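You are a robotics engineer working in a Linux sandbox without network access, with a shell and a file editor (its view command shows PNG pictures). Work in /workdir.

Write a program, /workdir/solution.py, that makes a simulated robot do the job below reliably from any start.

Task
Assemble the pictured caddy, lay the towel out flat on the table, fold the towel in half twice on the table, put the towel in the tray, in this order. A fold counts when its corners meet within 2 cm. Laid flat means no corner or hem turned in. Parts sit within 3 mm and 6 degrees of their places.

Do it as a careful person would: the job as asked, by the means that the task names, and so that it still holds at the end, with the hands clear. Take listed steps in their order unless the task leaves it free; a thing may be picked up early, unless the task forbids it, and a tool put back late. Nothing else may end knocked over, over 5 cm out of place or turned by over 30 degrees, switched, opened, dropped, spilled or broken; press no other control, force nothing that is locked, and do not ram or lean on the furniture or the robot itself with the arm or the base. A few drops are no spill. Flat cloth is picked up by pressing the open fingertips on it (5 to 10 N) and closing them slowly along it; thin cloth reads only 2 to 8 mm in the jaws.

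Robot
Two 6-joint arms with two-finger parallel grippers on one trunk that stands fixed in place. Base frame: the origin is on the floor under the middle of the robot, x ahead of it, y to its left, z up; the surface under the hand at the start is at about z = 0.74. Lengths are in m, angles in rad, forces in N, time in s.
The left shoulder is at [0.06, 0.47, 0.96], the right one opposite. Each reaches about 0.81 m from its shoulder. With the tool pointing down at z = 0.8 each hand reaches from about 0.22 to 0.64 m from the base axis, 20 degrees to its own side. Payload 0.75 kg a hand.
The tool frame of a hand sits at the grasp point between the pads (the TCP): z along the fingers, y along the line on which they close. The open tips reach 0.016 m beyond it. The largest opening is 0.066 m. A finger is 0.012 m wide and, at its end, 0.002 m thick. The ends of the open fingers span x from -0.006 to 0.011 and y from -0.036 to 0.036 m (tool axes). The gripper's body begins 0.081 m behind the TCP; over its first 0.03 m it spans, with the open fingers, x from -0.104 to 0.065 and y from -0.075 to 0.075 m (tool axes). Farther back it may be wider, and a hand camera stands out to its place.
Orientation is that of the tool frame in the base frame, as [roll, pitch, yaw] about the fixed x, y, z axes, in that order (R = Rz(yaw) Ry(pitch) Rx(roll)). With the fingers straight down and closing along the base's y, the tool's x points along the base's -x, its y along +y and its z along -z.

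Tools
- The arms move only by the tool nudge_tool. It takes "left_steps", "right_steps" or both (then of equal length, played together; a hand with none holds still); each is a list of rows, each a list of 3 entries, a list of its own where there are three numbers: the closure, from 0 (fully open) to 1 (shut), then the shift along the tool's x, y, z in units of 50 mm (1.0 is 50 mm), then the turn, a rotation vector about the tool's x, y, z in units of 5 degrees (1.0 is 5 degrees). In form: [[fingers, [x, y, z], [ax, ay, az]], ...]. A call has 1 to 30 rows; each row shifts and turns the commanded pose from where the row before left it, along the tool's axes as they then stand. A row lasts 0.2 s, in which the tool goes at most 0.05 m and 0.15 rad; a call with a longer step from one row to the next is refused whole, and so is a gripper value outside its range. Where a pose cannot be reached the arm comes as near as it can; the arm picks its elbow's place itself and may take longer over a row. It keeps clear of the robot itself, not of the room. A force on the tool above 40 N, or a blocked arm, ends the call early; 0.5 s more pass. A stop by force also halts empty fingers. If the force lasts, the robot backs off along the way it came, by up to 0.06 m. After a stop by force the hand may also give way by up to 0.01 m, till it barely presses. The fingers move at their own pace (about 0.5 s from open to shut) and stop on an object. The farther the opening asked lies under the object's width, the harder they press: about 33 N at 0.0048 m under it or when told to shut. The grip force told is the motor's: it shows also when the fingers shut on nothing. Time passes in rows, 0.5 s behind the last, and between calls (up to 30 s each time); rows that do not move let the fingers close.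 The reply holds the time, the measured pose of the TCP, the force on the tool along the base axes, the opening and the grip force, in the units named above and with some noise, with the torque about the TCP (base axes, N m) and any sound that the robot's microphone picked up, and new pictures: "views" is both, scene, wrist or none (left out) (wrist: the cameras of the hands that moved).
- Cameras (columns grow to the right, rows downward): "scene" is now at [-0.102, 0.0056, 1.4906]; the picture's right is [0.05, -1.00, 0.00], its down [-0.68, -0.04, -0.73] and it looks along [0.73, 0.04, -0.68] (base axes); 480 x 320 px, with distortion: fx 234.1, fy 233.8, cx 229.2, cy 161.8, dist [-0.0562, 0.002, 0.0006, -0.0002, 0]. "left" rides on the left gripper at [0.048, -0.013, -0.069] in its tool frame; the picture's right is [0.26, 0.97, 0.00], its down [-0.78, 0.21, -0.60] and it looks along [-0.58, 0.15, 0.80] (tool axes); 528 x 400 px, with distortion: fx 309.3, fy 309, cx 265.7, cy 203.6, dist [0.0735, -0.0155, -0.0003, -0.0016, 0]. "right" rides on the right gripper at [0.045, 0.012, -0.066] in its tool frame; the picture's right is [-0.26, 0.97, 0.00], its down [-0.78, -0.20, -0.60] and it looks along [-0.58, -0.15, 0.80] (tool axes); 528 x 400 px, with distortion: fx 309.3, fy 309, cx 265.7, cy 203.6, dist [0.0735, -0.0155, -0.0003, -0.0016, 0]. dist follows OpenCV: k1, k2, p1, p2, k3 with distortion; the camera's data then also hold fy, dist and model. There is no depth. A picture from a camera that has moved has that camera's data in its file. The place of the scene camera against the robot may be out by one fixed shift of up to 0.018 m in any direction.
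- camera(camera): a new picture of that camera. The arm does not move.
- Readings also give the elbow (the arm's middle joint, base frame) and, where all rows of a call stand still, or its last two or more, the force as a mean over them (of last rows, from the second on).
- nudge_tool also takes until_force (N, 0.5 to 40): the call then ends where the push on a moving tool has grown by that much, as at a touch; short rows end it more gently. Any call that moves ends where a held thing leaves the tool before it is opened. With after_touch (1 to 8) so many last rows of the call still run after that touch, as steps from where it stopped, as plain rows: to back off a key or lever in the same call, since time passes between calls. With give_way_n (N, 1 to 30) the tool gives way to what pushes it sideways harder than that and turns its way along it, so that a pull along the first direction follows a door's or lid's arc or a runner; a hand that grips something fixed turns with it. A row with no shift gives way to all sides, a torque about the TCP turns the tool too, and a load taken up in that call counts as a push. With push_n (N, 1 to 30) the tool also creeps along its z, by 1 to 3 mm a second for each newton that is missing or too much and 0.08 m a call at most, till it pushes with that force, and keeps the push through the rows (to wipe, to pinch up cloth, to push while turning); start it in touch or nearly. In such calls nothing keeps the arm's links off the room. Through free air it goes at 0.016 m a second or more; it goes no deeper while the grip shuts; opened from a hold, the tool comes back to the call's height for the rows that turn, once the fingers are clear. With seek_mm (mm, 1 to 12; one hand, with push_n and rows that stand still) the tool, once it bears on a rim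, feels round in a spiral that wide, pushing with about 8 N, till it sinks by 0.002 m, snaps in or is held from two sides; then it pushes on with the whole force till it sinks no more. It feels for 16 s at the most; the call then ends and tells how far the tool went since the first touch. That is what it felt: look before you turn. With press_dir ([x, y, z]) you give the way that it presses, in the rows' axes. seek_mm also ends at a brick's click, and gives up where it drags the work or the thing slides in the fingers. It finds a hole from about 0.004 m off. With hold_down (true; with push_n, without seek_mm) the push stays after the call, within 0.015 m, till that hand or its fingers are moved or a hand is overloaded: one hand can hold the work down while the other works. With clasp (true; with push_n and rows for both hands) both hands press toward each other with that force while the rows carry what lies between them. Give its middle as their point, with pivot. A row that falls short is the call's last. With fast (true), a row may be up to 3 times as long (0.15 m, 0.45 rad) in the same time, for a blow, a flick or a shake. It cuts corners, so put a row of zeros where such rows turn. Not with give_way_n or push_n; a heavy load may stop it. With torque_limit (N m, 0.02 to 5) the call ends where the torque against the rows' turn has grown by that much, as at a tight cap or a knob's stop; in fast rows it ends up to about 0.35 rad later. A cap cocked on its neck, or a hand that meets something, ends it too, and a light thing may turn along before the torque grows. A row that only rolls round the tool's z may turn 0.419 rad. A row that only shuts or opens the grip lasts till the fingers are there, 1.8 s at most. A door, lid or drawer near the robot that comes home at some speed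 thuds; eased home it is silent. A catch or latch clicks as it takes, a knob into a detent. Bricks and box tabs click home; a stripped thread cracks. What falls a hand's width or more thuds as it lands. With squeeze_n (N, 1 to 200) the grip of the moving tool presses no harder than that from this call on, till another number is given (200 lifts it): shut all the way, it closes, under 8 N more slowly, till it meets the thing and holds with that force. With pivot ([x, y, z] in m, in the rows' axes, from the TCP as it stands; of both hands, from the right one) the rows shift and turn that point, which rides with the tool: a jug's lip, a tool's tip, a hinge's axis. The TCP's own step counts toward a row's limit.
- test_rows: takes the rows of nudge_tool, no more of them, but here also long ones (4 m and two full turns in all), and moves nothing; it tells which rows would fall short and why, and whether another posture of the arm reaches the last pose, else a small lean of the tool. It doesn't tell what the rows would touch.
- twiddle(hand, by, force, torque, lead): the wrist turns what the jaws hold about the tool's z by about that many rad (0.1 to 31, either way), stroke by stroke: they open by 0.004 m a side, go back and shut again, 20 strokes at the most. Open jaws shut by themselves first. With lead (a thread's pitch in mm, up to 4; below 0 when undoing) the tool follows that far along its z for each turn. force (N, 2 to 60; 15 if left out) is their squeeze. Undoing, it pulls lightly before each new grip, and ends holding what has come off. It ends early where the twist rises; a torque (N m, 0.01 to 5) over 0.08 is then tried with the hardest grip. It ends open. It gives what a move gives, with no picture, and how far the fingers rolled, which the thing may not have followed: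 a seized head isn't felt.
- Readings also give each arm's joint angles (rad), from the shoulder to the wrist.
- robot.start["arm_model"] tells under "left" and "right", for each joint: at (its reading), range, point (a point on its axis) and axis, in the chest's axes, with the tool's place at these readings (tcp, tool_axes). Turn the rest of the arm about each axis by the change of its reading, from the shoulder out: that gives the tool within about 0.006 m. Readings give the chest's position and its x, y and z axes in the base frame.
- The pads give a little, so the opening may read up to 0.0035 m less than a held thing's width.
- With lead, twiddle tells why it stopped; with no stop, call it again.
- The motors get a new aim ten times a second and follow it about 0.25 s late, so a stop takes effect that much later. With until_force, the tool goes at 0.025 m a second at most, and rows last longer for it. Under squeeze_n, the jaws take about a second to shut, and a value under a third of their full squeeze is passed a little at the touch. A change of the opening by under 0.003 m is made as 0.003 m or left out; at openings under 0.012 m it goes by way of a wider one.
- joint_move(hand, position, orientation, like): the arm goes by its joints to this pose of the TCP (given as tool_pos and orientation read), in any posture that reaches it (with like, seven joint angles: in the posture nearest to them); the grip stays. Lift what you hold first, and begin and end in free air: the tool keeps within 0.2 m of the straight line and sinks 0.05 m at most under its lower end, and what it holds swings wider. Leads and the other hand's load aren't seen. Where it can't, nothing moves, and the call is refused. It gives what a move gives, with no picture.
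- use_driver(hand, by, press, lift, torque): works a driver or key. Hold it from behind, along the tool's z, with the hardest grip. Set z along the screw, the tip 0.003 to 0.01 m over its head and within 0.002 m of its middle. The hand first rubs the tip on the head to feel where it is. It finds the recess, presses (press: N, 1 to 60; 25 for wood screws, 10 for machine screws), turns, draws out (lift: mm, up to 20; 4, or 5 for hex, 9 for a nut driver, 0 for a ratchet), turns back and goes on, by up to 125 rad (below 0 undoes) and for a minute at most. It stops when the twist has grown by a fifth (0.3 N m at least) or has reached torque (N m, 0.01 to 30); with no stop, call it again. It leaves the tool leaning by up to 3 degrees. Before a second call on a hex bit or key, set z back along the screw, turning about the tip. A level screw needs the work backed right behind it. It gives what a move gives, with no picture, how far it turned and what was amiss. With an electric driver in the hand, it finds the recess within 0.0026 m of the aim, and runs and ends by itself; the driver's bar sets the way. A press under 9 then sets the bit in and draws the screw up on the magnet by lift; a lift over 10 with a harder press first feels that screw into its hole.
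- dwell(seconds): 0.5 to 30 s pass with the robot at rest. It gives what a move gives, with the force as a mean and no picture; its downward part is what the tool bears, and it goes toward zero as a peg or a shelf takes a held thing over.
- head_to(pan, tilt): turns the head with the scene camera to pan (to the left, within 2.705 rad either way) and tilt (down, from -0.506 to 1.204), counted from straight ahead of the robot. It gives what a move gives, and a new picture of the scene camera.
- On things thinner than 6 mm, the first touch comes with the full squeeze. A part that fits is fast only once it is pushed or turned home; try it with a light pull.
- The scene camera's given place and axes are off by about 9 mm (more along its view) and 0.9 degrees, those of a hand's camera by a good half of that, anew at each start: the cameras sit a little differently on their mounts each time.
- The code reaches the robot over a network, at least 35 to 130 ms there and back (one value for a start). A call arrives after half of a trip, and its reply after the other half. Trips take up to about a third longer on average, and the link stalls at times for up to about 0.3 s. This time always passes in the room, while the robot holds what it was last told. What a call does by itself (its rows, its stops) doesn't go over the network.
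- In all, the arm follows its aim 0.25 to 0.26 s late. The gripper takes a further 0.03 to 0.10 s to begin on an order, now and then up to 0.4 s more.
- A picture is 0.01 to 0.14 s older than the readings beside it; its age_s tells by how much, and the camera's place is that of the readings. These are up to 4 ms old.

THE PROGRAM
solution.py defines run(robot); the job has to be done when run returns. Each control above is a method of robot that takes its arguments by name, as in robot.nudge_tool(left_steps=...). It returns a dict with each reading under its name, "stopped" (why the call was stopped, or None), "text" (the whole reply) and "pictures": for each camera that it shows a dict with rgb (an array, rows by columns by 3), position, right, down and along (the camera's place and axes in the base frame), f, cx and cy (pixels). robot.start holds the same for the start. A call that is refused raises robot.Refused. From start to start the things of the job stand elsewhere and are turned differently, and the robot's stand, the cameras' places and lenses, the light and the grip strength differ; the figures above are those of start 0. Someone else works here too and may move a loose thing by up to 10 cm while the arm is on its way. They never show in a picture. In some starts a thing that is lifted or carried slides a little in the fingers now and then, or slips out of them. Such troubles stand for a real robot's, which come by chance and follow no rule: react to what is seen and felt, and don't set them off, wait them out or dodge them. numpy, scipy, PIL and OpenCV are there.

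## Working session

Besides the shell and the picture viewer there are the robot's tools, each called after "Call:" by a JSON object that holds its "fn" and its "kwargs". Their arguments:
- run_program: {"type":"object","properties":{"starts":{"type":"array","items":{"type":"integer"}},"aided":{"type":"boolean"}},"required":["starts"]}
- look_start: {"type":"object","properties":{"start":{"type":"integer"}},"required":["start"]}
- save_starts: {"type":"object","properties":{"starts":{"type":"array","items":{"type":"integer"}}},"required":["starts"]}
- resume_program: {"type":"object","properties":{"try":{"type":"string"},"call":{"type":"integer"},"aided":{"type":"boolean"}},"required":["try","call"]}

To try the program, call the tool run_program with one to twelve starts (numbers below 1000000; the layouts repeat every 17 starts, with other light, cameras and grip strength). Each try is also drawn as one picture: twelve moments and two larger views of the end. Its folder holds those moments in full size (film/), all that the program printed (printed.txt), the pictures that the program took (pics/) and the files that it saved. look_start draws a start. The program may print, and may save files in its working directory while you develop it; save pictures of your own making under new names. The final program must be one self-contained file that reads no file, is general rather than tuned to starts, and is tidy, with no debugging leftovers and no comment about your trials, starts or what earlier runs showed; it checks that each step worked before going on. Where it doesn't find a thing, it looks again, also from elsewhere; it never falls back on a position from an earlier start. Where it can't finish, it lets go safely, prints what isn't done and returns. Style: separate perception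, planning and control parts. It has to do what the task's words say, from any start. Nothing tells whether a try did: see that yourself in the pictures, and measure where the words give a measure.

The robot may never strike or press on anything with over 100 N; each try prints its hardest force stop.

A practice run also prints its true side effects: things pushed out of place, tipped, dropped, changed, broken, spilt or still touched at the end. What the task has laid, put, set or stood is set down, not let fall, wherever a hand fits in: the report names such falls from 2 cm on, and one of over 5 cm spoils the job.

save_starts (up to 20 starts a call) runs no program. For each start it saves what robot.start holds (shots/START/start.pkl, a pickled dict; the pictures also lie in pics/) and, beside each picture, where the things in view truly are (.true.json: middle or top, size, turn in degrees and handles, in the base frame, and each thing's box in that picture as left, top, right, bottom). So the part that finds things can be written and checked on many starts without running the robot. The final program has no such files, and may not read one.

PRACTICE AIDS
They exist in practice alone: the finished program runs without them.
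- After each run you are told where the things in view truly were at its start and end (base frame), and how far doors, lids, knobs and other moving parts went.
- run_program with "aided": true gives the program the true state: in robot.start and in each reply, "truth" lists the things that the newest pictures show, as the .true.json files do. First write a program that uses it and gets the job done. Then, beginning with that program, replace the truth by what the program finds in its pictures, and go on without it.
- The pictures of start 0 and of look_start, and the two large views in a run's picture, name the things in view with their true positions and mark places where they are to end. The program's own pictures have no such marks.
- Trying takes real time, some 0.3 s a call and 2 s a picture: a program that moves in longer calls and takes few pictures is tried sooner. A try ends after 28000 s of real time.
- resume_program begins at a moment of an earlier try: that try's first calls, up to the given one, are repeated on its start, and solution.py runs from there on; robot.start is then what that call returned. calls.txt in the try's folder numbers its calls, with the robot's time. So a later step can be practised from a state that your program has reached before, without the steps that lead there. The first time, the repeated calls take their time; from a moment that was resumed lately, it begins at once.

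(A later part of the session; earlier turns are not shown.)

```bash
cd /workdir && ls src dev dev/exp && wc -l src/*
```

```text
dev:
D7.pkl
P.pkl
__pycache__
a.txt
an1.py
an1c.py
an2.py
an3.py
an4.py
an5.py
an6.py
an7.py
build.py
cache
cache_old
cal2_007_start0.pkl
cal2_007_start10.pkl
cal2_007_start18.pkl
cal2_007_start8.pkl
cal_003_start0.pkl
cal_004_start5.pkl
col.py
cw.py
d.py
e.py
ex.py
exp
fake.py
fing.pkl
fing.py
fing2.py
fit0.py
fit1.py
fit2.py
g.py
last.py
lib.py
mont.py
n.sh
r.sh
sc.py
src_020
sub.py
t.py
t10.py
t11.py
t12.py
t13.py
t14.py
t15.py
t16.py
t17.py
t18.py
t19.py
t2.py
t20.py
t21.py
t22.py
t23.py
t24.py
t25.py
t26.py
t27.py
t28.py
t29.py
t3.py
t30.py
t31.py
t32.py
t33.py
t34.py
t35.py
t36.py
t37.py
t38.py
t39.py
t4.py
t40.py
t41.py
t42.py
t43.py
t44.py
t45.py
t46.py
t47.py
t48.py
t5.py
t50.py
t51.py
t52.py
t53.py
t54.py
t55.py
t6.py
t7.py
t8.py
t9.py
tw.py
wrap.py
x.py

dev/exp:
c1.py
c2.py
cal0.py
cal1.py
e1.py
e2.py
p1.py
p2.py
t1.py
t2.py
t3.py
t4.py
t5.py
t6.py
w1.py
w2.py
w3.py
w4.py
w5.py
w5a.py
w6.py
w7.py

src:
00_head.py
10_geometry.py
20_fit.py
22_things.py
23_parts.py
24_cloth.py
30_planning.py
32_lane.py
34_grasps.py
40_control.py
42_cloth.py
50_task.py
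52_caddy.py
54_towel.py
    26 src/00_head.py
   170 src/10_geometry.py
   418 src/20_fit.py
   144 src/22_things.py
   134 src/23_parts.py
   217 src/24_cloth.py
   155 src/30_planning.py
    31 src/32_lane.py
   148 src/34_grasps.py
   252 src/40_control.py
   113 src/42_cloth.py
    72 src/50_task.py
   261 src/52_caddy.py
   387 src/54_towel.py
  2528 total
```

```bash
cd /workdir && cat src/54_towel.py
```

```text
# ======================================================================================
# The task: the towel
# ======================================================================================

ROUNDS = 24
OFF_CLOTH = 0.006   # how far beyond an edge the outer finger is set down
INSET = 0.017       # how far from its end a hem is pinched
IN_FINGERS = 0.02   # about so much of an edge stands up between the fingers
HANG = TOWEL_WIDTH - IN_FINGERS

# The yaws of the left and the right hand on a hem, by the way that their cameras face. A hand is
# slimmer on its camera's side: it can lean farther that way, and come nearer to the other hand.
OUTWARD, RIGHTWARD, LEFTWARD = (-np.pi / 2, np.pi / 2), (np.pi / 2, np.pi / 2), (-np.pi / 2, -np.pi / 2)


def apart(span, facing):
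    """How far each hand leans away from the other if their fingers are this near to each other."""
    lean = float(np.clip(10 * (0.195 - span), 0, 0.55))
    return lean * (facing == LEFTWARD), lean * (facing == RIGHTWARD)


class TowelHands:
    """The ways in which the two hands look at the towel, take it, carry it and let it go."""

    def __init__(self, place):
        self.place, self.rig = place, place.rig
        self.arms = self.left, self.right = place.rig.left, place.rig.right
        self.lane = Lane(place.near_edge, place.left_edge, place.tray)
        self.facing = OUTWARD

    @property
    def span(self):
        return length(self.left.tips - self.right.tips)

    def outline(self):
        return Outline([self.rig.look()], self.lane.chart, self.place)

    def survey(self):
        self.place.rest(*self.arms)
        return self.outline()

    def close_up(self, view, place):
        return Outline([view], Chart(place - 0.12, place + 0.12, 0.001), self.place)

    def look_closely(self, poses):
        """Outlines that some hands see from just behind their poses."""
        motions = [arm.plan().swing(backed_off(arm.model, tool, 0.12), 0.25, opening=OPENING) for arm, tool in poses.items()]
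        return [self.close_up(view, fingertips(tool)) for view, tool in zip(self.rig.play(*motions, look=True), poses.values())]

    def edge_pinch(self, arm, outline, inner, axis, widest, layers=1, **limits):
        """The pose that has the outer finger on the table beside the cloth, for a line through `inner`."""
        options, bite = [], BITES[layers]
        for cost, way in swerves(axis, widest):
            fingers = outline.border(inner, way) + np.outer([-OFF_CLOTH, bite.opening - OFF_CLOTH], heading(way)[:2])
            if self.place.bare(fingers, 0.018).all():
                options.append((cost, fingers.mean(0), way))
        return pinch_pose(arm.model, options, TABLE + 0.0005 * layers, bite.tilt, bite.sweep, **limits)

    def tip_pinch(self, arm, tip, outline):
        return self.edge_pinch(arm, outline, tip.inside(0.024), tip.inward, 1.5)

    def can_take(self, arm, tip, outline):
        with contextlib.suppress(Failure):
            return self.tip_pinch(arm, tip, outline) is not None
        return False

    def take_tip(self, arm, tip, outline):
        """Pinches up a tip of the towel."""
        for _ in range(3):
            outline, = self.look_closely({arm: self.tip_pinch(arm, tip, outline)})
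            tip = outline.tip_toward(tip.inward + np.pi, tip.place, 0.05)
            pinch(self.rig, {arm: self.tip_pinch(arm, tip, outline)})
            if arm.holds:
                return
        raise Failure("a tip of the towel could not be pinched up")

    def take_side(self, outline, corners, layers=1, facing=OUTWARD):
        """Pinches up the near side of the towel at its left and right corner. Returns where these lay."""
        yaw = bearing(corners[0] - corners[1]) - np.pi / 2
        inward = {self.left: yaw - np.pi / 2, self.right: yaw + np.pi / 2}
        corners, outlines = dict(zip(self.arms, corners)), dict.fromkeys(self.arms, outline)
        self.facing, yaws = facing, dict(zip(self.arms, yaw + np.array(facing)))
        leans = dict(zip(self.arms, apart(length(corners[self.left] - corners[self.right]) - 2 * INSET, facing)))

        def grasp(arm):
            inset = INSET + 0.008 * (layers > 1 and arm is self.right)
            inner = corners[arm] + (INSET * heading(yaw) + inset * heading(inward[arm]))[:2]
            return self.edge_pinch(arm, outlines[arm], inner, yaw, 0.6, layers, like=yaws[arm], least_lean=leans[arm] or -0.75)

        for _ in range(3):
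            arms = [arm for arm in self.arms if not arm.holds]
            outlines.update(zip(arms, self.look_closely({arm: grasp(arm) for arm in arms})))
            for arm in arms:
                corners[arm] = outlines[arm].corner(corners[arm], yaw + np.pi, inward[arm] + np.pi)
            pinch(self.rig, {arm: grasp(arm) for arm in arms}, layers)
            if missed := [arm for arm in self.arms if arm.width < BITES[layers].thinnest]:
                smooth_out(self.rig, missed, -heading(yaw))
            else:
                return np.array(list(corners.values()))
        raise Failure("a side of the towel could not be pinched up")

    def along(self, stations, middle, span):
        """Places for both hands at stations (ahead, height) of the lane."""
        return [[self.lane.at(ahead, middle + side * span / 2, height) for side in (1, -1)] for ahead, height in stations]

    def carry_both(self, pairs, speed=0.15, landing=False, first=None, **options):
        """Carries a hem through pairs of places for the left and the right hand. For a landing,
        the fingertips end level."""
        routes, rotations = dict(zip(self.arms, zip(*pairs))), {}
        for arm, facing, lean in zip(self.arms, self.facing, apart(self.span, self.facing)):
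            yaws = [bearing(a - b) - np.pi / 2 + facing for a, b in pairs]
            rotations[arm] = [pointing_down(yaw, lean, yaw) for yaw in yaws]
            if first:
                rotations[arm][:1] = first[arm]
            if landing:
                end = routes[arm][-1]
                ways = [(cost, end, way) for cost, way in swerves(yaws[-1] + np.pi / 2, 0.7)]
                rotations[arm][-1] = pinch_pose(arm.model, ways, end[2], like=yaws[-1], least_lean=lean or -0.75)[:3, :3]
        return carry(self.rig, routes, speed, rotations, **options)

    def farthest(self, across, height):
        """How far ahead in the lane the right hand gets."""
        rotation = pointing_down(self.lane.yaw + np.pi / 2)
        for ahead in np.arange(0.34, 0.1, -0.005):
            joints = reaching(self.right.model, self.lane.at(ahead, across, height), rotation)
            if joints is not None and stretch(joints) < 0.593:
                return ahead
        return 0.1

    def let_go(self):
        """Lowers whatever the hands hold onto the free table and takes them away."""
        holding = [arm for arm in self.arms if arm.holds and arm.tips[2] > TABLE + 0.05]
        with contextlib.suppress(Failure):
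            if len(holding) == 2:
                self.carry_both(self.along([(0.08, 0.4), (0.2, 0.04)], 0.2, min(self.span, 0.4)))
            elif holding:
                arm, (ahead, across) = holding[0], (0.3, 0.24) if self.left.holds else (0.15, 0.1)
                route = [point(arm.tips, TABLE + 0.45), self.lane.at(0.13, across, 0.5), self.lane.at(ahead, across, 0.04)]
                carry(self.rig, {arm: route})
        low = [arm for arm in self.arms if arm.opening < OPENING or arm.tips[2] < TABLE + 0.1]
        if low:
            release(self.rig, low, OPENING)
        self.place.rest(*self.arms)


class Spreading(TowelHands):
    """Takes the towel from a heap to lying flat, with a long hem near the robot."""

    def free_corner(self, outline):
        """The tip of the heap that looks most like a corner of the towel, and the outline that shows it."""
        middle = point(outline.contour.mean(0), TABLE)
        views = [self.rig.look()] + self.place.survey(self.left, [middle], middle + [-0.1, -0.05, 0.36],
                                                      middle + [0.03, 0.08, 0.42], 2)
        outline = Outline(views, self.lane.chart, self.place)
        tips = sorted(outline.tips(0.04, 2.6), key=lambda tip: abs(tip.angle - np.pi / 2) + 150 * tip.roughness
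                      - 6 * length(tip.place - middle[:2]))
        for tip in tips:
            if self.can_take(self.left, tip, outline):
                return tip, outline
        raise Failure("the towel shows no tip to take it by")

    def trail(self):
        """Hangs the towel from the left hand and trails it over the table, till its tail lies where
        the right hand can take it. Returns the tail, and the outline that shows it."""
        arm, lane, way = self.left, self.lane, heading(0.25)
        start, run = lane.at(-0.01, 0.03), 0.37
        for _ in range(4):
            carry(self.rig, {arm: [arm.tips + 0.12 * UP]}, 0.2, {arm: [arm.tool[:3, :3]]})
            hanging = arm.plan().reach(start + 0.57 * UP, pointing_down(bearing(way) - np.pi / 2))
            self.rig.play(arm.plan().swing(hanging, 0.25).wait(2))
            carry(self.rig, {arm: [start + ahead * way + height * UP for ahead, height in ((0.05, 0.55), (0.21, 0.43), (run, 0.36))]})
            outline = self.outline()
            tail = outline.tip_toward(bearing(-way))
            if self.hangs_short(tail) or self.can_take(self.right, tail, outline):
                return tail, outline
            miss = [0.08, 0.05] - lane.local(tail.place)
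            start, run = start + np.clip(miss[1], -0.04, 0.06) * heading(lane.yaw + np.pi / 2), run + np.clip(miss[0], -0.04, 0.06)
        raise Failure("the towel's tail did not come within reach")

    def hangs_short(self, tail):
        """The tail of a hanging towel is a corner, and it lies far off only if the hand holds one too."""
        return length(tail.place - self.left.tips[:2]) < 0.22

    def take_diagonal(self, tip, outline):
        """Takes one corner with the left hand and the opposite one with the right."""
        for _ in range(3):
            self.take_tip(self.left, tip, outline)
            tip, outline = self.trail()
            if not self.hangs_short(tip):
                return self.take_tip(self.right, tip, outline)
            carry(self.rig, {self.left: [self.lane.at(0.4, 0.24, 0.03)]})
            release(self.rig, [self.left])
        raise Failure("no corner of the towel was caught")

    def lay_diagonal(self, middle):
        """Lays the towel down doubled along its diagonal, so that its other two corners lie out as
        peaks. Returns the outline."""
        span, height = 0.49, 0.09
        far = min(0.28, self.farthest(middle - span / 2, height) - 0.03)
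        self.carry_both(self.along([(0.12, 0.3), (0.0, 0.31), (0.1, 0.25), (far - 0.07, 0.17), (far, height)], middle, span))
        outline = self.outline()
        lack = 0.035 - self.lane.local(outline.tip_toward(self.lane.yaw + np.pi).place)[0]
        if lack > 0.01:
            self.carry_both(self.along([(far, height + 1.3 * lack), (far, height)], middle, span))
            outline = self.outline()
        return outline

    def upper_peak(self, outline):
        """Of the peaks of the doubled towel, the one that no cloth lies on."""
        hands = self.lane.local((self.left.tips + self.right.tips) / 2)
        peaks = [tip for tip in outline.tips(0.07, 2.2) if np.cos(tip.inward - self.lane.yaw) > 0.4
                 and self.lane.local(tip.place)[0] < hands[0] - 0.07 and abs(self.lane.local(tip.place)[1] - hands[1]) < 0.21]
        peaks = sorted(sorted(peaks, key=lambda tip: tip.place[0])[:2], key=lambda tip: -tip.place[1])
        if not peaks:
            raise Failure("the towel did not open along its diagonal")
        return peaks[0 if len(peaks) == 1 or uppermost_peak(outline, *peaks) else 1]

    def take_long_hem(self):
        """From the diagonal to a long hem: the hand that is nearer to the upper peak lets go and
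        takes that. Returns how far the hands may then part."""
        self.facing = OUTWARD
        self.carry_both([[self.lane.at(0.2, 0.33, 0.4), self.lane.at(0.06, -0.02, 0.26)]], 0.2)
        middle = np.clip(0.25 - self.lane.frame[1, 3], 0.15, 0.2)
        for shift in (0.0, 0.04):
            outline = self.lay_diagonal(middle - shift)
            hem = Hem(outline, self.lane.yaw)
            if hem.length > 0.42 and self.lane.local(hem.corners.mean(0))[0] < 0.13:
                return 0.43
            peak = self.upper_peak(outline)
            arm, other = sorted(self.arms, key=lambda arm: length(arm.tips[:2] - peak.place))
            if self.can_take(arm, peak, outline):
                ahead, across = self.lane.local(arm.tips)
                carry(self.rig, {arm: [self.lane.at(ahead - 0.04, np.clip(across, 0.0, 0.41), 0.03)]})
                release(self.rig, [arm])
                self.take_tip(arm, peak, outline)
                return min(0.42, length(arm.tips - other.tips) + 0.02)
        raise Failure("the towel's upper peak did not come within reach")

    def turn_hem_in(self, span):
        """Lays the towel, held by a long hem, so that its free hem lies near the robot."""
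        middle = TOWEL_LENGTH / 2
        far = min(0.26, self.farthest(middle - span / 2, 0.05))
        above = self.along([(0.12, HANG + 0.06)], middle, span)[0]
        self.carry_both([[point(arm.tips + 0.3 * (place - arm.tips), TABLE + 0.17) for arm, place in zip(self.arms, above)],
                         above] + self.along([(0.04, HANG + 0.06)], middle, span), 0.2)
        self.carry_both(self.along([(0.05, HANG + 0.01), (0.13, 0.25), (far, 0.14), (far, 0.05)], middle, span))
        release(self.rig, self.arms)

    def fling_flat(self, span):
        """Swings the hanging towel out, lands its free hem far away and draws it flat toward the robot."""
        middle, height = TOWEL_LENGTH / 2, HANG + 0.035
        far = min(0.33, self.farthest(middle - span / 2, height))
        self.carry_both(self.along([(0.11, 0.16), (far - 0.19, height)], middle, span), 0.2)
        self.carry_both(self.along([(far - 0.19, height), (far, height), (far, height - 0.01), (far - 0.04, 0.27), (0.19, 0.15)],
                                   middle, span), rows=(4, 2, 1, 1, 3), fast=True)
        self.carry_both(self.along([(0.08, 0.035), (0.055, 0.005)], middle, span), 0.12, landing=True)
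        smooth_out(self.rig, self.arms, -heading(self.lane.yaw))

    def lay_flat(self, anew=False):
        """Works on the towel till it lies flat; returns its sheet. A fling smooths all but the hem
        that is held, so a faulty near hem is first turned away from the robot."""
        moves = []
        for _ in range(ROUNDS):
            try:
                outline = self.survey()
                if lies_as(sheet := Sheet(outline), TOWEL_LENGTH, TOWEL_WIDTH):
                    return sheet
                hem = Hem(outline, self.lane.yaw)
                spread = outline.area > (0.33 if hem.neat else 0.45) * TOWEL_LENGTH * TOWEL_WIDTH and 0.36 < hem.length < 0.51
                if anew or not spread or moves.count("turn") == 3 or len(moves) == 7:
                    anew, moves = False, []
                    self.take_diagonal(*self.free_corner(outline))
                    self.turn_hem_in(self.take_long_hem())
                    continue
                moves.append("fling" if hem.neat and moves[-2:] != ["fling"] * 2 else "turn")
                self.take_side(outline, hem.corners)
                span = min(self.span + 0.008, TOWEL_LENGTH - 2 * INSET - 0.003)
                self.fling_flat(span) if moves[-1] == "fling" else self.turn_hem_in(span)
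            except Failure as failure:
                report(failure)
                self.let_go()
        raise Failure("the towel could not be laid flat")


def report(failure):
    print("trying again:", failure)


def lies_as(sheet, across, ahead):
    """Whether the sheet is a neat rectangle of this size."""
    return (np.abs(sheet.sides - [across, ahead] * 2).max() < 0.022 and sheet.flaw < 0.018
            and all(abs(tip.angle - np.pi / 2) < 0.45 and tip.bluntness < 0.008 for tip in sheet.tips))


class Folding(TowelHands):
    """Folds the flat towel twice and puts it in the tray."""

    def draw_in(self, half, middle, span):
        """Lifts the held side till the far one has come within the right hand's reach. Returns how
        far ahead the far side then lies."""
        limit = self.farthest(middle - span / 2, 0.007) + IN_FINGERS
        far = min(0.035 + half, limit - 0.02)
        hands, lift = far - half - 0.02, 1.4 * half - 0.024
        self.carry_both(self.along([(hands, 0.4 * lift)], middle, span))
        for _ in range(3):
            self.carry_both(self.along([(hands, lift), (hands, half - 0.04)], middle, span))
            edge = self.outline().edge(self.lane.at(far, middle), self.lane.yaw, span / 2, 0.07)
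            found = self.lane.local(crossing(edge, (self.lane.at(0, middle - span / 2)[:2], heading(self.lane.yaw)[:2])))[0]
            if found < limit:
                return found
            lift += found - far
        raise Failure("the towel's far side did not come within reach")

    def fold(self, sheet, layers):
        """Lays the near side on the far one."""
        half = (TOWEL_WIDTH if layers == 1 else TOWEL_LENGTH) / 2
        corners = self.take_side(sheet.outline, sheet.corners[:2], layers, OUTWARD if layers == 1 else RIGHTWARD)
        tips = np.array([arm.tips[:2] for arm in self.arms])
        insets = (tips - corners) @ heading(sheet.yaw + np.pi / 2)[:2]
        middle, span = self.lane.local(tips.mean(0))[1], self.span - 0.002
        far = self.draw_in(half, middle, span)
        views = [self.rig.look()]
        self.carry_both(self.along([(far - 0.12, 0.075)], middle, span), 0.12)
        guesses = np.array(self.along([(far, 0)], middle, sheet.sides[2])[0])[:, :2]
        goals = Outline(views + [self.rig.look()], self.lane.chart, self.place).far_corners(guesses, self.lane.yaw)
        across = unit(goals[0] - goals[1])
        ahead = np.array([across[1], -across[0]])
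        goals += np.outer(insets, across) - (IN_FINGERS + 0.004) * ahead
        self.carry_both([[point(goal - back * ahead, TABLE + height) for goal in goals]
                         for back, height in ((0.025, 0.035), (0.0, 0.004 + 0.003 * layers))], 0.1, landing=True)
        smooth_out(self.rig, self.arms, point(ahead, 0))

    def turn_round(self, sheet, spots, goal, rotations):
        """Turns the towel on the table clockwise by a quarter turn, with the hands pressed on two
        spots of it (counted from its middle). The right hand goes straight to its goal."""
        start = point(sheet.corners.mean(0), TABLE) + rot_z(sheet.yaw) @ point(spots[1], 0)
        shares = np.linspace(0, 1, 25)
        rights = [start + share * (goal - start) + 0.004 * UP for share in shares]
        yaws = sheet.yaw + shares * (self.lane.yaw - np.pi / 2 - sheet.yaw)
        levers = [rot_z(yaw) @ point(np.subtract(*spots), 0) for yaw in yaws]
        drag(self.rig, {self.left: np.add(rights, levers), self.right: rights}, dict(zip(self.arms, rotations)))

    def turn_strip(self, sheet):
        """Turns the once folded towel lengthwise. The left hand presses as near to its end as it
        can follow, and the towel ends as far left as the right hand can fold it."""
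        border = next((across for across in np.arange(0.12, 0.01, -0.01) if self.farthest(across + INSET, 0.007) > 0.255), 0.01)
        goal, rotation = self.lane.at(0.07, border + 0.047), pointing_down(-0.6)
        for lever in np.arange(0.38, 0.25, -0.005):
            joints = reaching(self.left.model, goal + rot_z(self.lane.yaw) @ [lever, 0.035, 0], rotation)
            if joints is not None and stretch(joints) < 0.594:
                break
        self.turn_round(sheet, ([0.0, lever - 0.19], [0.035, -0.19]), goal, (rotation, pointing_down(1.3)))

    def turn_packet(self, sheet):
        """Turns the twice folded towel so that its open long side lies near the robot."""
        self.turn_round(sheet, ([-0.08, 0.055], [0.045, -0.055]), self.lane.at(0.07, 0.1),
                        (pointing_down(1.3), pointing_down(1.3, 0.5, 1.3)))

    def put_in_tray(self, sheet):
        """Lifts the folded towel by its open long side, turns it along the tray, swings its closed
        side over to the tray's right wall and lays it down from there."""
        self.take_side(sheet.outline, sheet.corners[:2], 4, LEFTWARD)
        tray, span, height = self.place.tray.pose(), self.span - 0.002, TOWEL_WIDTH / 2 + 0.03
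        ahead, middle = self.lane.local((self.left.tips + self.right.tips) / 2)
        self.carry_both(self.along([(ahead + 0.025, 0.07), (ahead + 0.08, height)], middle, span), 0.1)

        def over(y, z):
            """Places over the tray, as near to these as both hands get."""
            pairs = ([apply(tray, [side * span / 2 - 0.012, each, z]) for side in (-1, 1)] for each in np.arange(y, y + 0.12, 0.005))
            if (pair := next(filter(self.within_reach, pairs), None)) is None:
                raise Failure("the tray is out of reach")
            return np.array(pair)

        far = over(-0.05, height)
        start = far + 0.13 * tray[:3, 1]
        self.carry_both(wheeling([arm.tips for arm in self.arms], start))
        leaning = {arm: [arm.model.tool(arm.plan().reach(place, pointing_down(self.place.tray.yaw)))[:3, :3]]
                   for arm, place in zip(self.arms, far)}
        carry(self.rig, {arm: [place] for arm, place in zip(self.arms, start)}, rotations=leaning)
        self.carry_both([start, far, over(-0.05, height - 0.065), over(0.02, 0.06)], rows=(3, 1, 1, 2), fast=True, first=leaning)
        self.carry_both([over(0.045, 0.03), over(0.06, 0.012)], 0.1)
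        smooth_out(self.rig, self.arms, tray[:3, 1])

    def within_reach(self, pair):
        yaw = bearing(pair[0] - pair[1]) - np.pi / 2
        postures = [reaching(arm.model, place, pointing_down(yaw + facing)) for arm, place, facing in zip(self.arms, pair, self.facing)]
        return all(joints is not None and stretch(joints) < 0.59 and joints[4] > 0.3 for joints in postures)
```

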